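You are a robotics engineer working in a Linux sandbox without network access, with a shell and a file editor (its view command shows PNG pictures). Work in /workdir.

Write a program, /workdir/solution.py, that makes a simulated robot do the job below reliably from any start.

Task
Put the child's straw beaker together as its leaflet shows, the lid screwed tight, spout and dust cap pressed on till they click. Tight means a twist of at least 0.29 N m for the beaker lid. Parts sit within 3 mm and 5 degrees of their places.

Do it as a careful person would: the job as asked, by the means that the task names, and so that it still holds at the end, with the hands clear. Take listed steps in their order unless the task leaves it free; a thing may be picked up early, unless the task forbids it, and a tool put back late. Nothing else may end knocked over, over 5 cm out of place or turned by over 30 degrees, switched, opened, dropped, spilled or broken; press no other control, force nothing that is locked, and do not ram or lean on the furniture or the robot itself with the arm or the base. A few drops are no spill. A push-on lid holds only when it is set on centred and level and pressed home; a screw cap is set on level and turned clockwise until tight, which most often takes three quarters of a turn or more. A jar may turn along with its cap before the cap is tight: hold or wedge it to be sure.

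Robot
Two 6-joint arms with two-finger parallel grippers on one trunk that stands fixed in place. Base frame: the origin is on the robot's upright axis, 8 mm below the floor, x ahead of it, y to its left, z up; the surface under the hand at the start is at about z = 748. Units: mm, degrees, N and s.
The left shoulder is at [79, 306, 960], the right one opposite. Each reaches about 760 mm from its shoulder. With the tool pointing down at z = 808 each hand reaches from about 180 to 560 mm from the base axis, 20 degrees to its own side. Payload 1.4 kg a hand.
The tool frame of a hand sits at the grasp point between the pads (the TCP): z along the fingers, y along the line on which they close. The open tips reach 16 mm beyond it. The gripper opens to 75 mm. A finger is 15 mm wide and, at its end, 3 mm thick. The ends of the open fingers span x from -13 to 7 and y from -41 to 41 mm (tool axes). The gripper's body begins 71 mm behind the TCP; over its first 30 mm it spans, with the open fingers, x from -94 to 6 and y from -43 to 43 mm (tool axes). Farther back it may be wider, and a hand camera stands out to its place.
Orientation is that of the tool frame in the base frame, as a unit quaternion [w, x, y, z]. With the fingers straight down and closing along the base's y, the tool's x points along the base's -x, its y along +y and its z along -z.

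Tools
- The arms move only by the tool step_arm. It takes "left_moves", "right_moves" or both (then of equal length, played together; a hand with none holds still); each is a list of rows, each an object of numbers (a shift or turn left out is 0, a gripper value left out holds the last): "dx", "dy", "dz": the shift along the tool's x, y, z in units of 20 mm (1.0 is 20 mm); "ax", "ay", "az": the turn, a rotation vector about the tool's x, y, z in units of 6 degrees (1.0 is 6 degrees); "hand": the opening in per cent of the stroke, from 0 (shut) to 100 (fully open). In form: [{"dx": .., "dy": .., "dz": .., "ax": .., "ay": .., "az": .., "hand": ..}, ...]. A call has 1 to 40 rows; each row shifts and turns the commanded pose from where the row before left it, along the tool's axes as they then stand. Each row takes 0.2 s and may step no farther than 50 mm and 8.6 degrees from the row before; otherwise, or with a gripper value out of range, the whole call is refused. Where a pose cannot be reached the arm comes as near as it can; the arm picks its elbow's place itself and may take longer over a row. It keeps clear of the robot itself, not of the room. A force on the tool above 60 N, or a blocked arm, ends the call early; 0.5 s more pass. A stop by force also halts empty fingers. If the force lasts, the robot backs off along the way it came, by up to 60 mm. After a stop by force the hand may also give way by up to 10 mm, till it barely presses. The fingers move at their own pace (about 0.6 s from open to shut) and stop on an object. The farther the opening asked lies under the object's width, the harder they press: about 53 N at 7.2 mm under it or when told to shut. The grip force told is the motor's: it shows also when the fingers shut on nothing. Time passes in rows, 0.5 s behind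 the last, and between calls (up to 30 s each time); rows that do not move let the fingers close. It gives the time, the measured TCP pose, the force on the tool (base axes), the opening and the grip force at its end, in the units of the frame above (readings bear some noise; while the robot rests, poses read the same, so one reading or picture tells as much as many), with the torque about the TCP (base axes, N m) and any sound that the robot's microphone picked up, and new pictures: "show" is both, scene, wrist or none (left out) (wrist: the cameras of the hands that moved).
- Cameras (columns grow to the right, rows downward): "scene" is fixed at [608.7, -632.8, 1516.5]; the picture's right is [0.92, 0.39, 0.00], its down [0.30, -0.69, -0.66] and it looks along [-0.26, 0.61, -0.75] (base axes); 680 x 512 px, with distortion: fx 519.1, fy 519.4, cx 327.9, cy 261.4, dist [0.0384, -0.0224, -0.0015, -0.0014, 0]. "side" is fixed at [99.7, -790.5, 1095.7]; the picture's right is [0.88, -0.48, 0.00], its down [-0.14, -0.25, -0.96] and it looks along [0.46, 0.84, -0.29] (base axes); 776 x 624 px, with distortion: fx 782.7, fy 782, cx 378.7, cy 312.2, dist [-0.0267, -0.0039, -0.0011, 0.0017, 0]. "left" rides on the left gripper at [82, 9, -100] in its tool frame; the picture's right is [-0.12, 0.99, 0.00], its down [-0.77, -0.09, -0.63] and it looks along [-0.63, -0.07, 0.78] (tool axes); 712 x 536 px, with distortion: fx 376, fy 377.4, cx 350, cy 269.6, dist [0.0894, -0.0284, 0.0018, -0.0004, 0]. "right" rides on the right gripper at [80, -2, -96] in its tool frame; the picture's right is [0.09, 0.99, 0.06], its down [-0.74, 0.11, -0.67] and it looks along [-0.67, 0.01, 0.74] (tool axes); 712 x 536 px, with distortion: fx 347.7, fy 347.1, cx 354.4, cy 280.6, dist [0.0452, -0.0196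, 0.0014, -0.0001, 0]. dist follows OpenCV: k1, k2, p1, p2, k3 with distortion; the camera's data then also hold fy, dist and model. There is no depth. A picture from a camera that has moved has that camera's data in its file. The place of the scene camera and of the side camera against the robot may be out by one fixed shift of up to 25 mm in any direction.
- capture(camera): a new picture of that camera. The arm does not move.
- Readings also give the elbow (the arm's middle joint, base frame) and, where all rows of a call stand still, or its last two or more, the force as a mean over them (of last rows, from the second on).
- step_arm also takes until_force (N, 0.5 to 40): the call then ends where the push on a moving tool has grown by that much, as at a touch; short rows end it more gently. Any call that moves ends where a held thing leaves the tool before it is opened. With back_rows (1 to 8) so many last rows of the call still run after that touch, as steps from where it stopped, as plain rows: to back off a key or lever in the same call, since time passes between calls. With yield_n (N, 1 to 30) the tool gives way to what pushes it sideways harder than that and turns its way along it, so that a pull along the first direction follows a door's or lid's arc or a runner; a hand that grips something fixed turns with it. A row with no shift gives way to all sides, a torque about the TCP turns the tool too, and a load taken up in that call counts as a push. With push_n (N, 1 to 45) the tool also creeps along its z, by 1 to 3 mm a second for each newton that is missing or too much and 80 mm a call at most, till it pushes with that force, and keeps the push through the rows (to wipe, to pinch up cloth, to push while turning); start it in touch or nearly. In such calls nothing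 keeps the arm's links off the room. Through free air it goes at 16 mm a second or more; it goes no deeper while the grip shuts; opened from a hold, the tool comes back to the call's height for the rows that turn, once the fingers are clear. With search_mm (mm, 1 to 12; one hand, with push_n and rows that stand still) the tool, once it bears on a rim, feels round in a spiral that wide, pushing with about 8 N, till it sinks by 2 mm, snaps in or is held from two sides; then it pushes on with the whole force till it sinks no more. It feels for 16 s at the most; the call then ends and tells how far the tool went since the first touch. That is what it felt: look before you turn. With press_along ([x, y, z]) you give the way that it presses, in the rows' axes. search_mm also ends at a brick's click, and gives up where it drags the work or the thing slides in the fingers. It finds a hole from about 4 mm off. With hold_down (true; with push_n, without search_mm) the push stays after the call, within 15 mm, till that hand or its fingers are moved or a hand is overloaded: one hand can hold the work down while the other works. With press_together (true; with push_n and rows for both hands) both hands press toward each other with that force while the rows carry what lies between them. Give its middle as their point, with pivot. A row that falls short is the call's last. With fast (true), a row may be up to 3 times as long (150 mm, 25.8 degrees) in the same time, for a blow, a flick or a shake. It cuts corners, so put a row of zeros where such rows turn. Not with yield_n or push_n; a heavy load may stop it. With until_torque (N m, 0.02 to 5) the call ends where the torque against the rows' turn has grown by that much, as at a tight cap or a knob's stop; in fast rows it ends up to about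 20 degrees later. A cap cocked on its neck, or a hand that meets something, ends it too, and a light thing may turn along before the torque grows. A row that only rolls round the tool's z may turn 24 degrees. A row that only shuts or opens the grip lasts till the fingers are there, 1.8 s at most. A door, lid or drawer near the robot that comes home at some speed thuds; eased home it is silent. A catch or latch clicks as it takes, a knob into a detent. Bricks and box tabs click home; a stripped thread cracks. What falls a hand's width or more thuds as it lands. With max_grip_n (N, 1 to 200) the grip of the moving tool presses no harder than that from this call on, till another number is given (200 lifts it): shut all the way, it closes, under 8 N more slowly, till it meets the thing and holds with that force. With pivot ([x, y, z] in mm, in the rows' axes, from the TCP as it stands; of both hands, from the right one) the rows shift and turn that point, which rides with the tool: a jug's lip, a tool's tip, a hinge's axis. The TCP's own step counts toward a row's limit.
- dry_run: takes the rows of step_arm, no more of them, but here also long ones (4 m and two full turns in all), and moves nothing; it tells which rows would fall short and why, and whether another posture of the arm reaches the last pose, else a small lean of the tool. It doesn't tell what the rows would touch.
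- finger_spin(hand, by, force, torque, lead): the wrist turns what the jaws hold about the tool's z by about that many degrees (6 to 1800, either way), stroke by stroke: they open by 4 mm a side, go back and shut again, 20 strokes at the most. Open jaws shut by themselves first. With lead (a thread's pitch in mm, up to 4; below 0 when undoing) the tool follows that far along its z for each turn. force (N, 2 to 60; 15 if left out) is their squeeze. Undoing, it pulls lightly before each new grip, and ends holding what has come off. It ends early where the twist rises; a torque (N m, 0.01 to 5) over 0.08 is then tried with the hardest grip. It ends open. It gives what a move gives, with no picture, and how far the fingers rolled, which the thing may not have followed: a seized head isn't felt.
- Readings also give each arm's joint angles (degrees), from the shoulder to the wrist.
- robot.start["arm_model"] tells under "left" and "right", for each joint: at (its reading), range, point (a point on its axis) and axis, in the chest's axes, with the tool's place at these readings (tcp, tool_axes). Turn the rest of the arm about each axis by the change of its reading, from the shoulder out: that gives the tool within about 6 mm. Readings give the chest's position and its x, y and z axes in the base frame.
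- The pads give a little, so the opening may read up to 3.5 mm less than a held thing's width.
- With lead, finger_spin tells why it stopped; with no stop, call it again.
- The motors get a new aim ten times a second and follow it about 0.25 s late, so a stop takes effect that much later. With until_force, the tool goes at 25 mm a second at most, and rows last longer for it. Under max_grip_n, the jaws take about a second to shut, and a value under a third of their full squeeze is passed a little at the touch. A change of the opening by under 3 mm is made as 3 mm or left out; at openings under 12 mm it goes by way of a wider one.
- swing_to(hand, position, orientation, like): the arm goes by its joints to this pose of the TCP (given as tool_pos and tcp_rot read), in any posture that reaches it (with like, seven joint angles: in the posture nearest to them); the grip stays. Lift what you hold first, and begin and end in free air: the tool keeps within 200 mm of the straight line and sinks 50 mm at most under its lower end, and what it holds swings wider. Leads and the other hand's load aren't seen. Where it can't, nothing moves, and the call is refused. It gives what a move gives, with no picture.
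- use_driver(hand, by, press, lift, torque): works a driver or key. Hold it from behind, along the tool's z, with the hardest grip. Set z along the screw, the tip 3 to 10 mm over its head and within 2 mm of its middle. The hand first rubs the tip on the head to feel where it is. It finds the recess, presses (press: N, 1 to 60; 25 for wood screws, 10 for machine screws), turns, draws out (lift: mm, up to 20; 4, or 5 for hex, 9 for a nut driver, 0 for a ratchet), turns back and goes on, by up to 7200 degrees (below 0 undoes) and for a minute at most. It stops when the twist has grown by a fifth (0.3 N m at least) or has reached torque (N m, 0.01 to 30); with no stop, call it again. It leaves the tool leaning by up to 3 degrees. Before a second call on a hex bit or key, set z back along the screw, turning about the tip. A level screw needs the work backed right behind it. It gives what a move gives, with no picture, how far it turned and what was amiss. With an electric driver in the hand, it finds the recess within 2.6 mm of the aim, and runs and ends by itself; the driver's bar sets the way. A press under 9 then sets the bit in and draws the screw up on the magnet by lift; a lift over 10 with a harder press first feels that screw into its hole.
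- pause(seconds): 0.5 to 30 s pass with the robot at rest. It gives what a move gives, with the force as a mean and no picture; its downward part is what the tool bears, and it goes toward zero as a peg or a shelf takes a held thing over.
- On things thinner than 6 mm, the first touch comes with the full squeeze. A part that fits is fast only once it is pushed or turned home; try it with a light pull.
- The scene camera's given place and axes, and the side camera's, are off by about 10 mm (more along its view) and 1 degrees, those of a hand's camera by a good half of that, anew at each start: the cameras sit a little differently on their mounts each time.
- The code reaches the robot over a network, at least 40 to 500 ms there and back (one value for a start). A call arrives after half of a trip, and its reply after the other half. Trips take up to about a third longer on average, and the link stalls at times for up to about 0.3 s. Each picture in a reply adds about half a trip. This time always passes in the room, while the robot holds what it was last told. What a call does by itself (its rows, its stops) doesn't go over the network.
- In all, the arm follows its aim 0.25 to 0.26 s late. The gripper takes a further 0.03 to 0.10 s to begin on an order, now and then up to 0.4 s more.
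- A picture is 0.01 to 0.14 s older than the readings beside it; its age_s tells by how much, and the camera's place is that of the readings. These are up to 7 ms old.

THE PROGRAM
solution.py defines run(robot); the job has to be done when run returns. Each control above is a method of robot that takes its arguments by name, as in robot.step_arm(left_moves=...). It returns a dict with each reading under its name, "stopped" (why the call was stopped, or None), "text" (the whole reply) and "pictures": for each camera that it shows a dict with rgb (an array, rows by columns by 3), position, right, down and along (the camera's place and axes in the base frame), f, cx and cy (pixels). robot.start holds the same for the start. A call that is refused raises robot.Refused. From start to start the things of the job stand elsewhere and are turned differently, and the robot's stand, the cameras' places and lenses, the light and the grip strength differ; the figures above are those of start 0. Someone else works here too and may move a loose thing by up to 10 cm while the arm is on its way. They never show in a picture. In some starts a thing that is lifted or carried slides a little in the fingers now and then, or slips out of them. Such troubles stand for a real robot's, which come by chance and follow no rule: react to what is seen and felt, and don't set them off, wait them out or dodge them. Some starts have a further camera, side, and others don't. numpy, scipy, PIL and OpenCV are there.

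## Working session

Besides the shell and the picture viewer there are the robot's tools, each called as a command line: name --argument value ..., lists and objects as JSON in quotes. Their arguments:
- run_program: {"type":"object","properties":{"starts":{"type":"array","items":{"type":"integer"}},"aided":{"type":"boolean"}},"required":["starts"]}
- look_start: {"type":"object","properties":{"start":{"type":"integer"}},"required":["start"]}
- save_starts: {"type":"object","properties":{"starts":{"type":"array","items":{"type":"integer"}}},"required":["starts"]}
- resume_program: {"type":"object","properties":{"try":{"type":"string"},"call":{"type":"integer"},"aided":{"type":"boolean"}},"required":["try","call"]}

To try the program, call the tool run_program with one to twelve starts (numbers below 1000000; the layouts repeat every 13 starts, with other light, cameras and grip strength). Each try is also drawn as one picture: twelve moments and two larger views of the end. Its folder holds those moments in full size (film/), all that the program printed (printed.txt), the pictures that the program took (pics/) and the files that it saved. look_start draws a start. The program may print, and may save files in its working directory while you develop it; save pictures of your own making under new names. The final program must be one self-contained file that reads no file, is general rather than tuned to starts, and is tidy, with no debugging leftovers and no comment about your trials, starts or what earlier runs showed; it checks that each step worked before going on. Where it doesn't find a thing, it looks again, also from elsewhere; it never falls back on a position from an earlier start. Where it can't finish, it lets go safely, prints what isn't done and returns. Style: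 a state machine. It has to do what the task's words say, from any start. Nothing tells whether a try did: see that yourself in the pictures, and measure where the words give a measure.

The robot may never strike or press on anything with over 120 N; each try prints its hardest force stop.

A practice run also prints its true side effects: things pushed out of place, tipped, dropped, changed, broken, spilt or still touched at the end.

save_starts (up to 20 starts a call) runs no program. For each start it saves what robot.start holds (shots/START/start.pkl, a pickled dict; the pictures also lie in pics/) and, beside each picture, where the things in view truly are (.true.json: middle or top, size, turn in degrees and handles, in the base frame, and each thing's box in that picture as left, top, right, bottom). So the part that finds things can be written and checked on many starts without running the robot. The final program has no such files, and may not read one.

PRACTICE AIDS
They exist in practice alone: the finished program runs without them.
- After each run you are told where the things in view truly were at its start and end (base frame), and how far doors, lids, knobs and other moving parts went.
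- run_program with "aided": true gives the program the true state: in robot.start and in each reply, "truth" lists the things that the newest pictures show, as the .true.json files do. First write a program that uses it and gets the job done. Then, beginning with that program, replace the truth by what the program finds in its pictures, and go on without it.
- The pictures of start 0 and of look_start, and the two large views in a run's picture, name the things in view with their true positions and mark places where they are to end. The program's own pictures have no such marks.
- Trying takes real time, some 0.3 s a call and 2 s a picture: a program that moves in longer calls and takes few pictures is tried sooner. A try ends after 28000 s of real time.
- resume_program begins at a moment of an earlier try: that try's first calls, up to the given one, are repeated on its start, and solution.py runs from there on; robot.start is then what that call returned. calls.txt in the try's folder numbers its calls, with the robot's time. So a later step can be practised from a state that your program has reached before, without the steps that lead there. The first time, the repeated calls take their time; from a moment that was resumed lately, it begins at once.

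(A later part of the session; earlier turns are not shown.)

```bash
cd /workdir && cat src/c_vision.py
```

```text
# ------------------------------------------------------------------------------------------------
# Vision
# ------------------------------------------------------------------------------------------------

OPPONENT = np.array([[.33, .34, .33], [.8, -.8, 0], [-.4, -.4, .8]], np.float32).T
# Hue and its tolerance in degrees, then least and most chroma, in the plane of log R/G, log B/G.
HUES = {"yellow": (279, 22, .45, 9), "green": (218, 30, .3, 9), "blue": (142, 35, .32, 9),
        "pale blue": (136, 50, .07, .42), "red": (353, 32, .45, 9)}


def ramp(values, middle, width):
    return np.clip((values - middle) / width + 0.5, 0, 1)


def sample(image, pixels, cell=1):
    """An image's values at rows of pixels; the image is cell times coarser than they are."""
    spots = ((pixels + 0.5) / cell - 0.5).clip(-9, 9999).astype(np.float32)
    return cv2.remap(image, spots, None, cv2.INTER_LINEAR)


class View:
    """A picture, freed of lens distortion, and the pose of its camera.

    white is the colour that the camera gives to white things. A hand's camera comes with the
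    arm's calibration and posture; hands are the hands as they stood.
    """

    def __init__(self, picture, white, hands=(), calibration=None, posture=None):
        self.focal = np.array([picture["f"], picture.get("fy", picture["f"])])
        self.centre = np.array([picture["cx"], picture["cy"]])
        self.size = np.array(picture["rgb"].shape[1::-1])
        lens = np.r_[np.c_[np.diag(self.focal), self.centre], [Z]]
        source, _ = cv2.initUndistortRectifyMap(lens, np.array(picture.get("dist", [0.0] * 5)),
                                                None, lens, self.size, cv2.CV_32FC2)
        self.rgb = cv2.remap(picture["rgb"], source, None, cv2.INTER_CUBIC,
                             borderMode=cv2.BORDER_REPLICATE)
        self.valid = ((source > 3) & (source < self.size - 4)).all(2).astype(np.uint8)
        self.white, self.hands = white, list(hands)
        self.calibration, self.posture = calibration, posture
        self.pose = self.told = camera_pose(picture)
        self.maps = {}
        self.reset()

    @property
    def eye(self):
        return self.pose[:3, 3]

    def reset(self):
        self.pose = self.calibration.camera(*self.posture)[0] if self.calibration else self.told

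    def expect(self, problem):
        if self.calibration:
            pose, slopes, scatter = self.calibration.camera(*self.posture)
            problem.add(offset(pose, self.pose), {self: np.eye(6), self.calibration: -slopes},
                        scatter if self.calibration in problem.unknowns else leeway(2, 0.3))
        else:
            problem.add(offset(self.told, self.pose), {self: np.eye(6)}, leeway(16, 0.9))

    def nudge(self, step):
        self.pose = nudged(self.pose, step)

    @property
    def tool(self):
        """The pose of the tool that carries the camera."""
        return self.pose @ inv(self.calibration.mount)

    def project(self, points):
        local = (points - self.eye) @ self.pose[:3, :3]
        return local[..., :2] / np.maximum(local[..., 2:], 1e-3) * self.focal + self.centre

    def across(self, normals):
        """The directions that the normals of edges have in the picture."""
        return unit(normals @ self.pose[:3, :2])

    def shows(self, points, others=()):
        """Which points lie in the picture, with neither a hand nor one of the others in front."""
        pixels = self.project(points)
        shown = ((pixels > 3) & (pixels < self.size - 4)).all(1)
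        shown[shown] = self.valid[tuple(pixels[shown, ::-1].astype(int).T)]
        if self.calibration and self.hands:
            self.hands[0].pose = self.tool
        for thing in self.hands + list(others):
            shown[shown] = ~thing.hides(self.eye, points[shown])
        return shown

    def edges(self, thing, others):
        points, normals, outline = thing.edges(self.eye)
        shown = self.shows(points, [other for other in others if other is not thing])
        return points[shown], normals[shown], outline[shown]

    def coarse(self, cell):
        small = cv2.resize(self.rgb, None, fx=1 / cell, fy=1 / cell, interpolation=cv2.INTER_AREA)
        return cv2.GaussianBlur(small.astype(np.float32), (0, 0), 0.7)

    def tint(self, colour):
        """How well each cell of two pixels has this colour."""
        if colour not in self.maps:
            rgb = self.coarse(2) / self.white
            rgb = rgb / np.percentile(rgb, 92) + 0.04
            hue = np.log(rgb[..., 0] / rgb[..., 1]) + 1j * np.log(rgb[..., 2] / rgb[..., 1])
            if colour in HUES:
                angle, tolerance, least, most = HUES[colour]
                away = np.abs(np.angle(hue * np.exp(-1j * angle * DEG))) / DEG
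                tint = (ramp(away, tolerance, -12) * ramp(np.abs(hue), least, least / 2)
                        * ramp(np.abs(hue), most, -0.2) * ramp(rgb.max(2), 0.22, 0.1))
            elif colour == "white":
                tint = ramp(np.abs(hue), 0.1, -0.08) * ramp(rgb.mean(2), 0.5, 0.2)
            elif colour == "dark":
                tint = ramp(rgb.mean(2), 0.4, -0.3)
            else:
                tint = ramp(rgb[..., 0], 0.75, 0.7)
            self.maps[colour] = tint.astype(np.float32)
        return self.maps[colour]

    def grain(self, cell):
        """The direction of the edge in each cell, as harmonics of its angle."""
        if cell not in self.maps:
            image = self.coarse(cell) @ OPPONENT
            slope = (cv2.Sobel(image, -1, 1, 0) + 1j * cv2.Sobel(image, -1, 0, 1)) / 8
            power = (np.abs(slope) ** 2).sum(2)
            double = (slope ** 2).sum(2) / (power + 1e-6)
            around = cv2.dilate(power, np.ones((5, 5)))
            strength = power / (0.7 * power + 0.3 * around + (0.015 * (image[..., 0] + 30)) ** 2)
            grain = (harmonics(double) * strength[..., None]).astype(np.float32)
            self.maps[cell] = 1.3 * cv2.GaussianBlur(grain, (0, 0), 0.9)
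        return self.maps[cell]

    def match(self, thing, shifts, step, others):
        """The summed evidence for the thing at each shift, and the number of points asked."""
        points, normals, outline = self.edges(thing, others)
        count = len(points)
        if count < 12:
            return np.zeros(len(shifts)), 0
        few = np.linspace(0, count - 1, min(count, 70)).astype(int)
        pixels = self.project(points[few] + shifts[:, None])
        across, outline = self.across(normals[few]), outline[few]
        blur = step * self.focal[0] / norm(thing.middle - self.eye)
        cell = 2 ** int(np.clip(np.round(np.log2(blur / 2)), 1, 3))
        wanted = harmonics((across @ [1, 1j]) ** 2) / 2
        score = dot(sample(self.grain(cell), pixels, cell), wanted).mean(1)
        if thing.model.colour != "any" and outline.any():
            inside, outside = (sample(self.tint(thing.model.colour),
                                      pixels[:, outline] + way * cell * across[outline], 2).mean(1)
                               for way in (-1.2, 1.5))
            score += 0.5 * inside - 0.3 * outside - 0.3
        return score * count, count

    def contrast(self, pixels, across, ticks):
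        """How fast the colour changes at each tick of a line across each pixel."""
        lines = pixels[:, None] + ticks[:, None] * across[:, None]
        along = across[:, None, ::-1] * [1.2, -1.2]
        strips = np.mean([sample(self.rgb, (lines + k * along).clip(0, self.size - 1))
                          for k in (-1, 0, 1)], 0, np.float32)
        strips = cv2.GaussianBlur(strips, (7, 1), 1.2) @ OPPONENT
        return norm(np.gradient(strips, 0.5, axis=1), axis=2) / (strips[..., 0] + 30)

    @cached_property
    def noise(self):
        pixels = grid(span(0.4, 0.05), span(0.4, 0.05)) * self.size + self.centre
        return 2.5 * np.median(self.contrast(pixels, circle(len(pixels))[:, :2], span(5, 0.5)))

    def probe(self, pixels, across, reach, colour, outline):
        """How far across each pixel the likeliest edge lies, and how clear it is.

        On a thing's outline, an edge is the likelier the more surely its colour ends there.
        """
        ticks = span(np.ceil(2.5 * reach) + 2, 0.5)
        contrast = self.contrast(pixels, across, ticks)
        before, here, after, ticks = (contrast[:, 1:-3], contrast[:, 2:-2], contrast[:, 3:-1],
                                      ticks[2:-2])
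        peaks = np.maximum(here - self.noise, 0) * ((here >= before) & (here > after))
        merit = peaks / (peaks + 0.05) * np.exp(-0.3 * (ticks / reach) ** 2)
        if colour != "any":
            inside, outside = (sample(self.tint(colour), pixels[:, None] + (ticks[:, None] + way)
                                      * across[:, None], 2) for way in (-2.5, 2.5))
            merit[outline] *= ((0.15 + inside) * (1 - 0.7 * outside))[outline]
        best = np.arange(len(pixels)), merit.argmax(1)
        refined = ticks + 0.25 * ((before - after) / (before - 2 * here + after - 1e-9)).clip(-1, 1)
        return refined[best], peaks[best] / (peaks[best] + 0.012)


def harmonics(double):
    return np.stack([double.real, double.imag, (double ** 2).real, (double ** 2).imag], -1)


class Sighting:
    """The edges that a view shows within reach (pixels) of where those of a thing should be."""

    def __init__(self, view, thing, others, reach):
        self.view, self.thing = view, thing
        points, normals, outline = view.edges(thing, others)
        self.points, self.count = thing.local(points), len(points)
        self.planes, self.clarity, self.coloured = normals, np.zeros(0), 1.0
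        if self.count == 0:
            return
        pixels, across = view.project(points), view.across(normals)
        found, self.clarity = view.probe(pixels, across, reach, thing.model.colour, outline)
        depth = (points - view.eye) @ view.pose[:3, 2:3]
        self.planes = np.c_[across * view.focal, dot(across, view.centre - pixels) - found] / depth
        if thing.model.rests and outline.any():
            inside = (pixels - 3 * across)[None, outline]
            self.coloured = sample(view.tint(thing.model.colour), inside, 2).mean()

    def misses(self):
        """The edge points, by how many pixels each misses its edge, and the slopes of that."""
        points = place(self.thing.pose, self.points * self.thing.scale)
        slopes = self.planes @ self.view.pose[:3, :3].T
        return points, dot(slopes, self.view.eye - points), slopes

    @property
    def hits(self):
        near = np.exp(-0.5 * (self.misses()[1] / 0.9) ** 2)
        return self.clarity @ near * min(1.0, 0.4 + self.coloured)

    def add_to(self, problem, reach):
        points, miss, slopes = self.misses()

        def moving(pose):
            return np.c_[slopes, np.cross(points - pose[:3, 3], slopes)]

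        thing = self.thing
        blocks = {self.view: -moving(self.view.pose), thing: moving(thing.pose),
                  thing.table: np.c_[0 * miss, dot(slopes, points - thing.pose[:3, 3])]}
        if thing.carrier:
            blocks[thing.carrier] = moving(thing.carrier.pose)
        doubt = (1 + (miss / (0.6 * reach)) ** 2) / np.sqrt(self.clarity + 1e-9)
        problem.add(miss, blocks, max(1.0, 0.5 * reach) * doubt)


def quality(sightings):
    """The share of the edges that were found in their places."""
    return sum(s.hits for s in sightings) / (sum(s.count for s in sightings) + 10)


def adjust(sightings, unknowns, reach):
    """Moves the unknowns by one step toward agreement with the sightings."""
    problem = Problem(unknowns)
    for unknown in unknowns:
        unknown.expect(problem)
    for sighting in sightings:
        sighting.add_to(problem, reach)
    for unknown, step in problem.solve().items():
        unknown.nudge(step)
    return problem


def fit(views, things, unknowns, others, reaches=(4, 3, 2, 1.5, 1, 1)):
    """Fits the unknowns to the edges of the things, taking ever nearer ones."""
    for reach in reaches:
        sightings = [Sighting(view, thing, others, reach) for view in views for thing in things]
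        adjust(sightings, unknowns, 2 * reach)
        adjust(sightings, unknowns, reach)
    return sightings


def scan(views, thing, poses, shifts, step, others):
    """Tries a thing at each pose with each shift; gives (score, pose) for each, best first."""
    results = []
    for pose in poses:
        thing.move(pose)
        sums, counts = zip(*[view.match(thing, shifts, step, others) for view in views])
        scores = sum(sums) / (sum(counts) + 20)
        results.append((scores.max(), shift(shifts[scores.argmax()]) @ pose))
    return sorted(results, key=lambda result: -result[0])


def best_fit(views, thing, poses, spread, others):
    """Fits a thing from each pose, leaves it where it fits best and gives the quality."""
    results = []
    for pose in poses:
        thing.assume(pose, spread)
        sightings = fit(views, [thing] + thing.load, [thing], others)
        results.append((quality(sightings), thing.pose))
    merit, pose = max(results, key=lambda result: result[0])
    thing.assume(pose, spread)
    return merit
```

```bash
cd /workdir && cat src/d_arm.py
```

```text
# ------------------------------------------------------------------------------------------------
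# Arms
# ------------------------------------------------------------------------------------------------

STROKE = 75.0
ROW_KEYS, ROW_UNITS = ("dx", "dy", "dz", "ax", "ay", "az"), leeway(20, 6)
SHOULDER = np.eye(6)[1]
PAD = np.array([0.0, 0.0, 8.0])  # the point of the tool that is brought to a grip's middle
BACK = shift(-40 * Z)            # from a grasp to where the tool comes from and goes to


class Setback(Exception):
    """A step didn't work out. The job looks again and goes on from what it sees."""


class Arm:
    """One arm: its readings, the aim of its motors, what it holds and the calls that move it.

    grip is the held thing's pose in the tool's frame, sense the way that each joint last moved.
    """

    FRICTION = DEG * np.array([.3, .85, .85, .55, .45, .45])
    STIFFNESS = 1000 * np.array([80, 75, 75, 9, 9, 9])  # N mm a radian

    def __init__(self, robot, name):
        self.robot, self.name, self.side = robot, name, SIDES[name]
        bracket = inv(self.read_pose(robot.start)) @ camera_pose(robot.start["pictures"][name])
        self.calibration = Calibration(self.side, bracket)
        self.held = self.grip = None
        self.clicked = False
        self.sense = np.zeros(6)
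        self.read(robot.start)
        self.aim = self.goal = self.joints
        self.push = 0.0

    def read_pose(self, reply):
        rotation = Rotation.from_quat(np.roll(reply[self.name + "_tcp_rot"], -1))
        return shift(reply[self.name + "_tool_pos"]) @ turn(rotation.as_rotvec())

    def read(self, reply):
        self.joints = solve_joints(inv(self.calibration.root) @ self.read_pose(reply))
        self.opening = reply[self.name + "_width"]
        self.force = np.array(reply.get(self.name + "_mean force", reply[self.name + "_ft_force"]))
        self.moment = np.array(reply[self.name + "_moment"])
        if self.held:
            self.held.move(self.tool @ self.grip)

    @property
    def tool(self):
        return self.calibration.tool(self.joints, self.sense)

    def hand(self):
        return Thing(hand_model(round(self.opening)), pose=self.tool)

    def play(self, rows, **options):
        """Plays rows until they end or the robot stops them, and gives the last reply."""
        for first in range(0, len(rows), 40):
            reply = self.robot.step_arm(**{self.name + "_moves": rows[first:first + 40]}, **options)
            self.read(reply)
            self.clicked |= any(sound in str(reply.get("heard")) for sound in ("snap", "click"))
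            if reply["stopped"] or "out of reach" in reply["text"]:
                self.aim, self.push = self.joints, 0.0
                raise Setback(f"the {self.name} arm stopped: {reply['stopped'] or 'out of reach'}")
        return reply

    def send(self, aims, **options):
        """Takes the motors' aim through these joint angles, a row for each where that can be."""
        poses = chain(np.vstack([self.aim, aims]))[:, 6]
        poses = np.vstack([poses[:1]] + [straight(start, end, 48, 8.4 * DEG)
                                         for start, end in zip(poses, poses[1:])])
        steps = [offset(step, np.eye(4)) / ROW_UNITS for step in inv(poses[:-1]) @ poses[1:]]
        self.aim = aims[-1]
        return self.play([dict(zip(ROW_KEYS, step.tolist())) for step in steps], **options)

    def wind_up(self, joints, push):
        """How far the motors' aim must lie beyond the joints to push straight down at the TCP."""
        frames = self.calibration.frames(joints)
        return -push * joint_slopes(frames, frames[6, :3, 3])[2] / self.STIFFNESS

    def follow(self, path, push=0.0, **options):
        """Follows a path of joint angles, while the push on the work goes over to the one given.

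        A joint trails its aim by its friction, so the aim leads. In the end it is taken back,
        or else the next jolt would let the joints creep on.
        """
        aims, lead = [], np.zeros(6)
        steps = np.diff(np.vstack([self.goal if self.push else self.joints, path]), axis=0)
        for joints, step, force in zip(path, steps, np.linspace(self.push, push, len(path) + 1)[1:]):
            lead = np.clip(lead + 4 * step, -self.FRICTION, self.FRICTION)
            self.sense = np.clip(self.sense + step / (0.15 * DEG), -1, 1)
            aims.append(joints + lead + self.wind_up(joints, force))
        self.goal, self.push = path[-1], push
        return self.send(aims + 3 * aims[-1:] + [aims[-1] - lead], **options)

    def press(self, push):
        """Eases the push over to a new one, with the tool in its place."""
        count = int(abs(push - self.push) / 4) + 1
        return self.follow([self.goal if self.push else self.joints] * count, push)

    def travel(self, joints):
        """Goes through free air, easing in and out. The aim then lies within the friction."""
        count = int(np.abs(joints - self.joints) @ [1, 1, 0.7, 0.5, 0.5, 0.5] / (8 * DEG)) + 3
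        shares = (1 - np.cos(np.linspace(0, np.pi, count + 1)[1:])) / 2
        self.follow(self.joints + shares[:, None] * (joints - self.joints))
        self.aim = self.joints + np.clip(self.aim - self.joints, -self.FRICTION, self.FRICTION)

    def glide(self, tool, step=5.0):
        """Moves the tool straight to a pose nearby."""
        path = self.calibration.joints(straight(self.tool, tool, step, step * 0.6 * DEG))
        self.follow(path.clip(JOINT_LOW - DEG, JOINT_HIGH + DEG))

    def aligned(self, pose):
        """The tool's pose that gives the held thing the foot and the axis of this pose."""
        held = self.held.pose
        return shift(pose[:3, 3]) @ swing(held[:3, 2], pose[:3, 2]) @ shift(-held[:3, 3]) @ self.tool

    def tip(self, joints):
        """Where the held thing's foot, or else the TCP, is; and how the shoulder moves it."""
        frames = self.calibration.frames(joints, self.sense)
        point = (frames[6] @ self.grip if self.held else frames[6])[:3, 3]
        return point, joint_slopes(frames, point)[:3, 1]

    def miss(self, joints):
        """How far the tip is from its place at these joints: beside a dip's way, and in height."""
        goal, way = self.tip(joints)
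        error = self.tip(self.joints)[0] - goal
        return np.array([norm(error - way * error[2] / way[2]), abs(error[2])])

    def settle(self, joints, within):
        """Lands on joint angles nearby, with a dying shake that frees the joints from friction."""
        shake = np.outer(np.r_[np.linspace(3, 1, 8) * ([1, -1] * 4), 0],
                         self.FRICTION * [1, 1, -1, 1, 1, 1])
        self.sense = np.zeros(6)
        for attempt in range(12):
            self.send(joints + shake)
            self.aim = joints + (self.joints - joints) / (2 + attempt / 2)
            if (self.miss(joints) < within).all():
                break

    def reach(self, tool, within):
        self.glide(tool)
        if (self.miss(self.calibration.joints(tool, self.sense)) > within).any():
            self.settle(self.calibration.joints(tool), within)

    def dip(self, depth):
        """Lowers the tip by the shoulder alone: the other joints stay stuck, so it can't stray."""
        change = -SHOULDER * depth / self.tip(self.joints)[1][2]
        self.follow(np.linspace(self.joints, self.joints + change, 7)[1:])

    def hold(self, thing):
        self.held, self.grip = thing, inv(self.tool) @ thing.pose

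    def release(self, opening=STROKE):
        """Opens by degrees, so that the thing doesn't cling to a finger."""
        for width in (self.opening + 3, self.opening + 7, max(opening, self.opening + 10)):
            self.open(width)

    def let_go(self, opening=STROKE):
        self.release(opening)
        self.glide(self.tool @ BACK)

    def roll(self, tool, angle, step, push=0.0):
        """Turns the tool clockwise about its own axis, from a pose on."""
        angles = np.linspace(0, angle, int(abs(angle) / step) + 2)[1:]
        self.follow(self.calibration.joints(tool @ turn(Z, angles)), push)

    def open(self, opening=STROKE):
        self.held = None
        self.play([{"hand": float(np.clip(100 * opening / STROKE, 0, 100))}])

    def close(self, force, width=None):
        """Shuts the fingers, on something of this width if one is given."""
        self.play([{"hand": 0}, {}, {}], max_grip_n=force)
        TRACE("width", self.opening, width)
        if width and not max(width - 8, 3) < self.opening < width + 3:
            raise Setback(f"the {self.name} fingers stopped at {self.opening} mm, not {width:.0f}")
```

```bash
cd /workdir && cat src/e_world.py
```

```text
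# ------------------------------------------------------------------------------------------------
# The world: where things are
# ------------------------------------------------------------------------------------------------

MAP_STEP = 8
MAP_X, MAP_Y = np.arange(180, 860, MAP_STEP), np.arange(-720, 720, MAP_STEP)
FAINT, FOUND, SURE = 0.35, 0.48, 0.6  # grades of a fit's quality


def mosaic(views, images, heights, others):
    """The mean of an image of each view, seen from above at these heights."""
    points = grid(MAP_X, MAP_Y, heights)
    total, count = 0.0, 0.5
    for view, image in zip(views, images):
        shown = view.shows(points, others).reshape(-1, len(heights))
        total += shown * sample(image, view.project(points).reshape(-1, len(heights), 2), 2)
        count += shown
    return (total / count).mean(1).reshape(len(MAP_X), -1)


def summits(scores, apart, count):
    """The indices of a map's highest peaks, and their places."""
    rows, columns = np.nonzero((scores == ndimage.maximum_filter(scores, apart)) & (scores > 0.01))
    best = np.argsort(-scores[rows, columns])[:count]
    return [((i, j), np.array([MAP_X[i], MAP_Y[j], 0.0])) for i, j in zip(rows[best], columns[best])]


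class World:
    """What the cameras have shown of the things on the table."""

    def __init__(self, robot, arms):
        self.robot, self.arms = robot, arms
        self.table = Table(height=745.0)
        self.parts = [Thing(model, self.table) for model in LEAFLET_ORDER]
        self.body = self.parts[0]
        self.boards, self.calibrated = [], False
        self.leaflet = Thing(LEAFLET)
        self.whites = {name: np.ones(3) for name in robot.start["pictures"]}

    @property
    def things(self):
        return [t for t in self.boards + [self.leaflet] + self.parts if t.pose is not None]

    @property
    def points(self):
        return np.vstack([np.zeros((0, 3))] + [thing.points for thing in self.things])

    def partner(self, arm):
        return self.arms[arm is self.arms[0]]

    def home(self, arm):
        """A posture that is high up and out of the other arm's way."""
        return arm.calibration.joints(shift([270, 400 * arm.side, 1030]) @ DOWN)

    def seat(self, part, above=0.0):
        return self.body.pose @ shift((part.model.seat * part.scale + above) * Z)

    def view(self, name):
        picture = self.robot.capture(camera=name)["pictures"][name]
        arms = sorted(self.arms, key=lambda arm: arm.name != name)
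        hands = [arm.hand() for arm in arms]
        if arms[0].name != name:
            return View(picture, self.whites[name], hands)
        posture = arms[0].joints, arms[0].sense
        return View(picture, self.whites[name], hands, arms[0].calibration, posture)

    def fixed_views(self):
        return [self.view(name) for name in self.whites if name not in SIDES]

    def find_bracket(self, arm):
        """Finds how a camera sits on its hand, from the outline of the open fingers."""
        view = View(self.robot.capture(camera=arm.name)["pictures"][arm.name], np.ones(3))
        view.pose = arm.calibration.bracket
        fingers = Thing(Model("fingers", "dark", [FingerOutline(arm.opening)]))
        depths = shift(span(36, 3)[:, None] * view.pose[:3, 2])
        shifts = grid(span(21, 1), span(21, 1.5)) @ view.pose[:3, :2].T
        ranked = scan([view], fingers, depths, shifts, 2, [])
        merit = best_fit([view], fingers, [pose for _, pose in ranked[:4]], leeway(5, 0.5), [])
        if merit > FOUND:
            arm.calibration.bracket = inv(fingers.pose) @ view.pose
        return merit

    def board_guesses(self, views):
        """Where the views, roughly laid together, show light squares on a darker ground."""
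        light = mosaic(views, [view.tint("light") for view in views], [self.table.height], [])
        ticks = span(24 * MAP_STEP, MAP_STEP)
        headings, scores = turn(Z, np.arange(0, 90, 5) * DEG), []
        for heading in headings:
            out = np.abs(grid(ticks, ticks) @ heading[:2, :2]).max(1) - BOARD_HALF
            inside, border = out < 0, (out > 5) & (out < 45)
            kernel = inside / inside.sum() - border / border.sum()
            scores.append(cv2.filter2D(light, -1, kernel.reshape(len(ticks), -1)))
        return [shift(spot + Z * self.table.height) @ headings[np.argmax(scores, 0)[index]]
                for index, spot in summits(np.max(scores, 0), 35, 4)]

    def sight_board(self, views, guess):
        """Fits a board in each view by itself, since the cameras' poses are still in doubt."""
        board, sightings, merit = Thing(PLAIN_BOARD), [], 0.0
        poses = guess @ turn(Z, span(25, 5) * DEG)
        shifts = grid(span(72, 8), span(72, 8), span(60, 15))
        for view in views:
            score, pose = scan([view], board, poses, shifts, 12, [])[0]
            if score > 0.15:
                board.assume(pose, leeway(15, 4))
                sighting, = fit([view], [board], [board], [], (10, 8, 5, 3, 2, 1, 1))
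                if sighting.count > 70 and quality([sighting]) > 0.55 and tilt(board.pose) < 0.25:
                    sightings.append(sighting)
                    merit += score * sighting.hits
        board.table = self.table
        board.assume(guess, leeway(50, (0.01, 0.01, 20)))
        return merit, board, sightings

    def calibrate(self, views):
        """Finds the two boards and, by them, the table and the errors of the arms."""
        found = [self.sight_board(views, guess) for guess in self.board_guesses(views)]
        found = [result[1:] for result in sorted(found, key=lambda result: -result[0])[:2]]
        if len(found) < 2 or len(found[1][1]) < 3:
            return False
        self.boards = [board for board, _ in found]
        unknowns = views + self.boards + [self.table] + [arm.calibration for arm in self.arms]
        for reach in np.geomspace(150, 2, 14):
            adjust(found[0][1] + found[1][1], unknowns, reach)
        fit(views, self.boards, unknowns, [], (8, 5, 3, 2, 1))
        for board in self.boards:
            self.name_board(board, views)
        self.balance(views)
        self.find_leaflet(views)
        return True

    def register(self, views):
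        """Finds the cameras' poses of new views by the boards."""
        fixed = [view for view in views if not view.calibration]
        sightings = []
        for board in self.boards:
            for sighting in self.sight_board(fixed, board.pose)[2]:
                sighting.thing = board
                sightings.append(sighting)
        for reach in np.geomspace(50, 2, 8) if sightings else ():
            adjust(sightings, fixed, reach)
        fit(views, self.boards, views + self.boards, self.things, (8, 5, 3, 2, 1))

    @staticmethod
    def name_board(board, views):
        """Tells by its fixtures which board it is and which way round it lies."""
        trials = []
        for model, heading in itertools.product((STRAW_BOARD, DRYING_BOARD), range(4)):
            trial = Thing(model, board.table, board.pose @ turn(Z, heading * 90 * DEG))
            sightings = [Sighting(view, trial, [], 1.5) for view in views]
            trials.append((sum(s.hits - 0.4 * s.count for s in sightings), trial))
        best = max(trials, key=lambda trial: trial[0])[1]
        board.model = best.model
        board.assume(best.pose, board.spread)

    def balance(self, views):
        """Takes each camera's white from the boards."""
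        patch = grid(span(110, 10), span(110, 10), [BOARD_TOP])
        points = np.vstack([place(board.pose, patch) for board in self.boards])
        for white in self.whites.values():
            colours = [sample(view.rgb, view.project(points)[None])[0, view.shows(points)]
                       for view in views if view.white is white]
            colours = np.vstack(colours + [np.ones(3)]) + 1.0
            bright = colours[colours.sum(1) >= np.median(colours.sum(1))]
            white[:] = np.median(bright / bright[:, 1:2], axis=0)

    def find_leaflet(self, views):
        poses = shift([780, 0, self.table.height]) @ turn(Z, (span(40, 5) - 90) * DEG)
        shifts = grid(span(220, 14), span(490, 14), [0])
        ranked = scan(views[::2], self.leaflet, poses, shifts, 20, [])
        poses = [pose for _, pose in ranked[:3]]
        ranked = scan(views, self.leaflet, poses, grid(span(12, 3), span(12, 3), [0]), 8, [])
        return best_fit(views, self.leaflet, [ranked[0][1]], leeway(10, (1, 1, 5)), [])

    def evidence(self, view, colour):
        """Where a view may show a thing of this colour. White things show as light ridges."""
        if colour == "white":
            light = np.log((view.coarse(2) / view.white).min(2) + 30).astype(np.float32)
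            ridges = cv2.morphologyEx(light, cv2.MORPH_TOPHAT, np.ones((9, 9)))
            image = view.tint(colour) * ramp(ridges, 0.1, 0.14)
        else:
            image = view.tint(colour).copy()
        printed = view.project(self.leaflet.edges(view.eye)[0]).clip(-9999, 9999) / 2
        cv2.fillConvexPoly(image, cv2.convexHull(printed.astype(np.int32)), 0)
        return cv2.GaussianBlur(image, (0, 0), 2)

    def resting_poses(self, thing, lean):
        """A thing's poses at one lean with all headings, its middle over the origin."""
        headings = np.arange(0, 360, 15)
        if lean % 180 == 0:
            headings = headings[:12] if thing.model is RING else headings[:1]
        pose = turn(X, lean * DEG) @ shift(-thing.model.ball[0] * thing.scale)
        foot = place(pose, thing.cloud)[:, 2].min()
        return shift(Z * (self.table.height - foot)) @ turn(Z, headings * DEG) @ pose

    def ground(self, points):
        """The height of the table, or of a board, under each point."""
        on_board = np.any([np.abs(board.local(points)[..., :2]).max(-1) < BOARD_HALF
                           for board in self.boards], 0)
        return self.table.height + on_board * BOARD_TOP * self.table.scale

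    def altitude(self, thing):
        return (thing.points[:, 2] - self.ground(thing.points)).min()

    def free_spots(self, thing, radius):
        """Flat places of this radius on or between the boards, and how much room each has."""
        rim = ConvexHull(np.vstack([board.points[:, :2] for board in self.boards])).equations
        spots = grid(MAP_X, MAP_Y, [0])
        spots = spots[(spots[:, :2] @ rim[:, :2].T + rim[:, 2]).max(1) < -35]
        spots[:, 2] = self.ground(spots)
        spots = spots[(self.ground(spots[:, None] + radius * circle(24)) == spots[:, 2:]).all(1)]
        points = np.vstack([t.points for t in self.things if t not in [thing] + thing.load])
        points = points[points[:, 2] > self.table.height + 12]
        return spots, cKDTree(points[:, :2]).query(spots[:, :2])[0]

    def find_all(self, things, views):
        """Finds things, refines the calibration by them and gives those that aren't found."""
        missing = [thing for thing in sorted(things, key=lambda t: t.model.colour == "white")
                   if not self.find(thing, views)]
        found = self.boards + [thing for thing in things if thing not in missing]
        unknowns = views + found
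        if not self.calibrated:
            unknowns += [self.table] + [arm.calibration for arm in self.arms]
        fit(views, found, unknowns, self.things, (2, 1, 1))
        for board in self.boards:
            board.assume(board.pose, leeway(3, (0.01, 0.01, 1)))
        self.calibrated = True
        return missing

    def find(self, thing, views):
        """Looks for a loose thing where it was, then all over the table. Gives whether it is found."""
        others = [other for other in self.things if other not in [thing] + thing.load]
        results = [(FAINT, thing.pose if thing.load else None)]
        if thing.pose is not None:
            nearest = self.best_views(views, thing.middle, others)
            results.append((best_fit(nearest, thing, [thing.pose], leeway(5, 5), others), thing.pose))
        if results[-1][0] < SURE:
            images = [self.evidence(view, thing.model.colour) for view in views]
            for lean in thing.model.rests:
                results += self.search(thing, lean, views, images, others)
        merit, pose = max(results, key=lambda result: result[0])
        TRACE("found", thing, merit, pose)
        thing.assume(pose, leeway(2, 3))
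        return merit > FAINT

    def search(self, thing, lean, views, images, others):
        """Fits a thing that lies at this lean wherever its colour shows; gives (quality, pose)."""
        poses = self.resting_poses(thing, lean)
        shifts = grid(span(20, 4), span(20, 4), (0, 8, 16))
        extent = np.ptp(place(poses[0], thing.cloud), axis=0)
        heights = self.table.height + 8 + extent[2] * np.array([0.4, 0.65, 0.9])
        votes = ndimage.gaussian_filter(mosaic(views, images, heights, others),
                                        extent[:2].max() / 4 / MAP_STEP)
        for index, spot in summits(votes, 5, 6):
            if votes[index] < votes.max() * (0.2 if thing.model.colour == "white" else 0.5):
                break
            nearest = self.best_views(views, spot + Z * heights[1], others)
            ranked = scan(nearest[:4], thing, shift(spot) @ poses, shifts, 4, others)
            starts = [pose for score, pose in ranked[:2] if score > 0.1]
            if starts:
                merit = best_fit(nearest, thing, starts, leeway(5, 12), others)
                if -4 < self.altitude(thing) < 12:
                    yield merit, thing.pose

    def find_on_beaker(self, part, views):
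        """Looks for a part at its seat and over it, where it may sit askew. Gives the quality."""
        seat, rise = self.seat(part), (part.model.entry - part.model.seat) * part.scale
        headings = turn(Z, np.arange(0, 180, 5 if part.model is RING else 180) * DEG)
        level = scan(views, part, seat @ headings, np.zeros((1, 3)), 4, self.things)[0][1]
        merit = best_fit(views, part, [level], leeway(3, 3), self.things)
        if merit < SURE:
            first, middle = part.pose, part.middle
            poses = [about(middle, turn(lean)) @ level
                     for lean in grid(span(24, 8), span(24, 8), [0]) * DEG]
            shifts = grid(span(8, 2), span(8, 2), np.arange(0, rise + 5, 2))
            starts = [pose for _, pose in scan(views, part, poses, shifts, 3, self.things)[:3]]
            askew = best_fit(views, part, starts, leeway(3, 5), self.things)
            if askew > merit + 0.1:
                return askew
            part.assume(first, leeway(3, 3))
        return merit

    @staticmethod
    def best_views(views, point, others):
        """The views that show most of what is round a point, best first."""
        points = point + grid((-25, 0, 25), (-25, 0, 25), (-15, 15))
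        merits = [view.shows(points, others).mean() ** 2 * view.focal[0] / norm(point - view.eye)
                  for view in views]
        return [views[i] for i in np.argsort(merits)[::-1][:7]]

    def track(self, thing, views, reach=(12, 12, 3), leans=(np.eye(4),), spread=leeway(3, 2)):
        """Fits a thing that should be near its pose. If it isn't seen there, the pose stays."""
        before = thing.pose
        poses = [about(thing.middle, lean) @ before for lean in leans]
        shifts = grid(*[span(distance, 1.5) for distance in reach])
        ranked = scan(views, thing, poses, shifts, 2.5, self.things)
        starts = [before] + [pose for _, pose in ranked[:2]]
        for ring in [part for part in thing.load if part.model is RING]:
            thing.move(starts[1])
            headings = ring.pose @ turn(Z, span(88, 2) * DEG)
            ring.move(scan(views, ring, headings, np.zeros((1, 3)), 4, self.things)[0][1])
        merit = best_fit(views, thing, starts, spread, self.things)
        TRACE("track", thing, views, merit, before)
        if merit < FOUND:
            thing.assume(before, spread)
        return merit >= FOUND

    def track_held(self, arm, view):
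        """Finds how a thing sits in the fingers, between which it may have slid and swivelled."""
        for reach, swivel in ((6, span(18, 3)), (15, span(90, 6))):
            leans = turn(arm.tool[:3, 1], swivel * DEG)
            if self.track(arm.held, [view], [reach] * 3, leans, leeway(3, 4)):
                arm.hold(arm.held)
                return True
        return False

    def quality(self, thing, views):
        return quality([Sighting(view, thing, self.things, 1.5) for view in views])

    def align(self, view):
        """Shifts a view so that it shows the beaker where that is taken to be."""
        pose, middle = self.body.pose, self.body.middle
        self.track(self.body, [view], (12, 12, 9))
        view.pose = shift(middle - self.body.middle) @ view.pose
        self.body.assume(pose, self.body.spread)

    def compare(self, part, views):
        """Fits a part and the beaker together; the first view's pose is taken as right.

        Gives the quality of each one's fit.
        """
        sightings = fit(views, [part, self.body] + self.body.load, [part, self.body] + views[1:],
                        self.things, (3, 2, 1.5, 1, 1))
        merits = [quality([s for s in sightings if (s.thing is part) == own]) for own in (1, 0)]
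        TRACE("compare", part, views, merits, sightings)
        return merits


def TRACE(*a): pass
```

```bash
cd /workdir && cat src/f_planning.py
```

```text
# ------------------------------------------------------------------------------------------------
# Planning
# ------------------------------------------------------------------------------------------------

LINK_RADIUS = 45.0
TRUNK = grid(span(75, 15) + 90, span(390, 15), (840, 870, 900))


def joint_margin(joints):
    return np.minimum(joints - JOINT_LOW, JOINT_HIGH - joints).min(-1)


def strain(joints):
    """A cost that grows toward the ends of the joints' range, and is infinite beyond them."""
    margin = joint_margin(joints) / DEG
    return np.where(margin > 1, 2 * np.maximum(10 - margin, 0), np.inf)


def link_beads(frames):
    return beads([frames[1, :3, 3] + 100 * frames[1, :3, 2], *frames[2:5, :3, 3]], 30.0)[0]


def cheapest(costs, surcharge, limit=150):
    """The least of costs[i] + surcharge(i), and its i. Surcharges are reckoned only as needed."""
    best = np.inf, None
    for i in np.argsort(costs)[:limit]:
        if costs[i] >= best[0]:
            break
        cost = costs[i] + surcharge(i)
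        if cost < best[0]:
            best = cost, i
    return best


def crowding(room, least, ample):
    """A cost for having less than ample room, which is infinite under the least."""
    return np.inf if room < least else 40 * max(0.0, (ample - room) / (ample - least)) ** 2


def slant(tool):
    """A cost for a tool that doesn't point straight down."""
    return (tilt(tool @ DOWN) / DEG) ** 2 / 120


def grasps(thing):
    """The tool's poses, in a thing's frame, that take it by a round place; and widths and costs."""
    rank, azimuth, pitch, short = grid(range(len(thing.grips)), np.arange(0, 360, 10) * DEG,
                                       span(150, 10) * DEG, (0, 3)).T
    height, width, x, lean = np.array(thing.grips)[rank.astype(int)].T
    tools = (shift(np.c_[x, 0 * x, height]) @ turn(Y, lean) @ turn(Z, azimuth) @ turn(Y, pitch)
             @ DOWN @ shift(-PAD - short[:, None] * Z))
    return tools, width, 25 * (rank > 0) + 5 * short


@dataclass
class Move:
    """A way to move a thing: the tool's pose in its frame, the fingers' openings, where it goes."""

    cost: float
    arm: Arm
    thing: Thing
    grasp: np.ndarray
    width: float
    opening: float = STROKE
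    place: np.ndarray = None
    lift: float = 0.0


class Planner:
    """Finds postures and ways for one arm that keep clear of the things and of the other arm.

    The other arm is taken to stand at partner_joints, if they are given.
    """

    def __init__(self, world, arm, ignore=(), partner_joints=None):
        self.world, self.arm, self.calibration = world, arm, arm.calibration
        ignore = [t for thing in [*ignore, arm.held] if thing for t in [thing] + thing.load]
        self.things = np.vstack([place(thing.pose, thing.cloud) for thing in world.things
                                 if thing not in ignore])
        partner = world.partner(arm)
        frames = partner.calibration.frames(
            partner.joints if partner_joints is None else partner_joints)
        links = link_beads(frames)[:, None] + LINK_RADIUS * unit(grid(*[(-1, 0, 1)] * 3))
        self.partner = Thing(hand_model(round(partner.opening)), pose=frames[6])
        self.robot = np.vstack([TRUNK, links.reshape(-1, 3), place(frames[6], self.partner.cloud)])
        self.tree = cKDTree(np.r_[self.things, self.robot])

    @staticmethod
    def hand_gap(tool, opening, points):
        """How near points come to the hand; its bulky parts count as nearer than they are."""
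        points = place(inv(tool), points)
        points = points[(np.abs(points + 120 * Z) < [200, 160, 240]).all(1)]
        gaps = [block.gap(points).min(initial=100) for block in hand_model(round(opening)).shapes]
        return min(min(gaps[:4]), min(gaps[4:]) - 5)

    def height_over_ground(self, points):
        return (points[:, 2] - self.world.ground(points)).min()

    def load_room(self, thing, pose):
        points = place(pose @ inv(thing.pose), thing.points[::7])
        return min(self.tree.query(points, distance_upper_bound=50)[0].min(),
                   self.height_over_ground(points))

    def room(self, joints, opening, loaded=False):
        """The least distance between the arm and anything else, in this posture."""
        frames = self.calibration.frames(joints)
        tool, blocks = frames[6], hand_model(round(opening)).shapes
        rooms = [self.hand_gap(tool, opening, self.things),
                 self.hand_gap(tool, opening, self.robot) - 45,
                 self.tree.query(link_beads(frames))[0].min() - LINK_RADIUS - 20]
        rooms += [self.height_over_ground(place(tool, block.corners)) - 5 * (i > 3)
                  for i, block in enumerate(blocks)]
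        if loaded and self.arm.held:
            rooms.append(self.load_room(self.arm.held, tool @ self.arm.grip))
        return min(rooms)

    def is_free(self, start, end, wanted):
        """Whether the way between two postures has room, or near its ends as much as they have."""
        count = int(np.abs(end - start).sum() / (3 * DEG)) + 2
        rooms = [self.room(joints, self.arm.opening, True) for joints in (start, end)]
        for i in sorted(range(1, count), key=lambda i: -(i & -i)):
            needed = min(wanted, rooms[0] + 1.5 * (i - 2), rooms[1] + 1.5 * (count - i - 2))
            if self.room(start + (end - start) * i / count, self.arm.opening, True) < needed:
                return False
        return True

    def route(self, goal):
        """Postures through which the arm can travel to the goal."""
        start = self.arm.joints
        lifts = [DEG * np.array([0, -lift, bend, 0, 0, 0])
                 for lift in (0, 8, 16, 30, 45) for bend in (0, lift, -lift / 2)][2:]
        lifts = sorted(itertools.product(lifts, lifts), key=lambda pair: np.abs(pair).sum())
        ways = [[start + first, goal + last] for first, last in lifts]
        ways += [[way[0], self.world.home(self.arm), way[1]] for way in ways]
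        is_free = cache(lambda *leg: self.is_free(np.array(leg[0]), np.array(leg[1]), leg[2]))
        for wanted, way in itertools.product((22, 10), ways):
            stops = [start, *np.clip(way, JOINT_LOW, JOINT_HIGH), goal]
            stops = list(dict.fromkeys(map(tuple, stops)))
            if all(is_free(*leg, wanted) for leg in zip(stops, stops[1:])):
                return np.array(stops[1:])
        raise Setback(f"there is no free way for the {self.arm.name} arm")

    def lookout(self, points, subjects, across):
        """A posture from which the camera sees points on some things, across a line of sight."""
        options = grid(np.arange(0, 360, 15) * DEG, np.arange(10, 80, 12) * DEG,
                       (220, 260, 300, 350, 420), np.arange(0, 360, 30) * DEG, span(22, 22) * DEG)
        azimuth, rise, away, roll, pan = options.T
        cameras = (shift(points.mean(0)) @ turn(Z, azimuth) @ turn(Y, np.pi / 2 + rise)
                   @ shift(-away[:, None] * Z) @ turn(Z, roll) @ turn(X, -15 * DEG) @ turn(Y, pan))
        tools = cameras @ inv(self.calibration.mount)
        joints = self.calibration.joints(tools)
        costs = (strain(joints) + np.abs(rise / DEG - 20) / 2 + away / 8 + 10 * np.abs(pan)
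                 + 2 * np.abs(joints - self.arm.joints).sum(1))
        costs += 50 * np.cos(azimuth - np.arctan2(across[1], across[0])) ** 2
        hand, able = hand_model(round(STROKE)), np.isfinite(costs)
        corners = place(tools[able], np.vstack([block.corners for block in hand.shapes[2:]]))
        cramped = (cKDTree(self.robot).query(corners, distance_upper_bound=70)[0] < 70).any(1)
        costs[able] += np.where(cramped, np.inf, 0)
        blockers = [thing for thing in self.world.things if thing not in subjects] + [self.partner]

        def surcharge(i):
            hidden = [thing.hides(cameras[i, :3, 3], points)
                      for thing in blockers + [Thing(hand, pose=tools[i])]]
            return 60 * np.any(hidden, 0).mean() + crowding(self.room(joints[i], STROKE), 15, 35)

        _, best = cheapest(costs, surcharge, 1000)
        if best is None:
            raise Setback(f"the {self.arm.name} hand finds no place to look from")
        return joints[best]

    def way_up(self, lift):
        """The shifts that lift the held thing: straight up, or first aside from what is over it."""
        points = self.arm.held.points[::3]
        tree = cKDTree(self.things[self.things[:, 2] > points[:, 2].min() + 8])

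        def merit(aside):
            way = beads([0 * Z, aside, aside + 60 * Z], 4.0)[0]
            gaps = tree.query(points + way[:, None], distance_upper_bound=5)[0].min(1)
            return -np.square(5 - gaps.clip(0, 5)).sum() - norm(aside) / 2

        aside = max([0 * Z, *(20 * circle(12) + 4 * Z)], key=merit)
        return [step for step in (aside, lift * Z) if step.any()]

    def reach_costs(self, tools, lift):
        """What it costs the arm to take these poses, to back off from them and to lift."""
        corners = np.vstack([block.corners for block in hand_model(20).shapes])
        lowest = (tools[..., 2, :3] @ corners.T).min(-1) + tools[..., 2, 3]
        margin = joint_margin(solve_joints(inv(self.calibration.base) @ tools))
        able = (lowest > self.world.table.height) & (margin > -8 * DEG)
        costs, tools = np.full(able.shape, np.inf), tools[able]
        if able.any():
            joints = self.calibration.joints(np.stack([tools, tools @ BACK, shift(lift * Z) @ tools]))
            costs[able] = slant(tools) + strain(joints).max(0) + np.abs(joints[0, :, 4:]).sum(1)
        return costs

    def placement(self, grasp, opening, places, lift):
        """Of some places for a thing that is held by this grasp, the best one's cost and number."""
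        tools = places @ grasp

        def surcharge(i):
            return crowding(self.room(self.calibration.joints(tools[i]), opening), 1.5, 10)

        return cheapest(self.reach_costs(tools, lift), surcharge, 20)

    def move(self, thing, places, lift):
        """The best way to put a thing at one of the places, picking it up first if need be."""
        arm = self.arm
        if arm.held is thing:
            opening = min(arm.opening + 14, STROKE)
            cost, i = self.placement(inv(arm.grip), opening, places, lift)
            if i is None:
                return None
            return Move(cost, arm, thing, inv(arm.grip), arm.opening, opening, places[i], lift)
        local, widths, costs = grasps(thing)
        tools, points, moves = thing.pose @ local, thing.points, {}
        costs = costs + self.reach_costs(tools, 25) + 40 * np.abs(tools[:, 2, 1])
        able, ends = np.isfinite(costs), np.zeros(len(costs))
        ends[able] = self.reach_costs(places @ local[able, None], lift).min(1)

        def crowding_at(i, opening):
            way = tools[i] @ shift(np.outer((0, 15, 40), -Z))
            return crowding(min(min(self.room(joints, opening), self.hand_gap(tool, opening, points))
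                                for tool, joints in zip(way, self.calibration.joints(way))), 1.5, 10)

        def surcharge(i):
            openings = np.unique(np.minimum(widths[i] + [10, 18, 26], STROKE))[::-1]
            cost, j = cheapest(np.arange(len(openings)), lambda j: crowding_at(i, openings[j]))
            end, k = (np.inf, None) if j is None else self.placement(
                local[i], min(widths[i] + 14, STROKE), places, lift)
            if k is not None:
                moves[i] = arm, thing, local[i], widths[i], openings[j], places[k], lift
            return cost + end - ends[i]

        cost, i = cheapest(costs + ends, surcharge, 600)
        return None if i is None else Move(cost, *moves[i])
```

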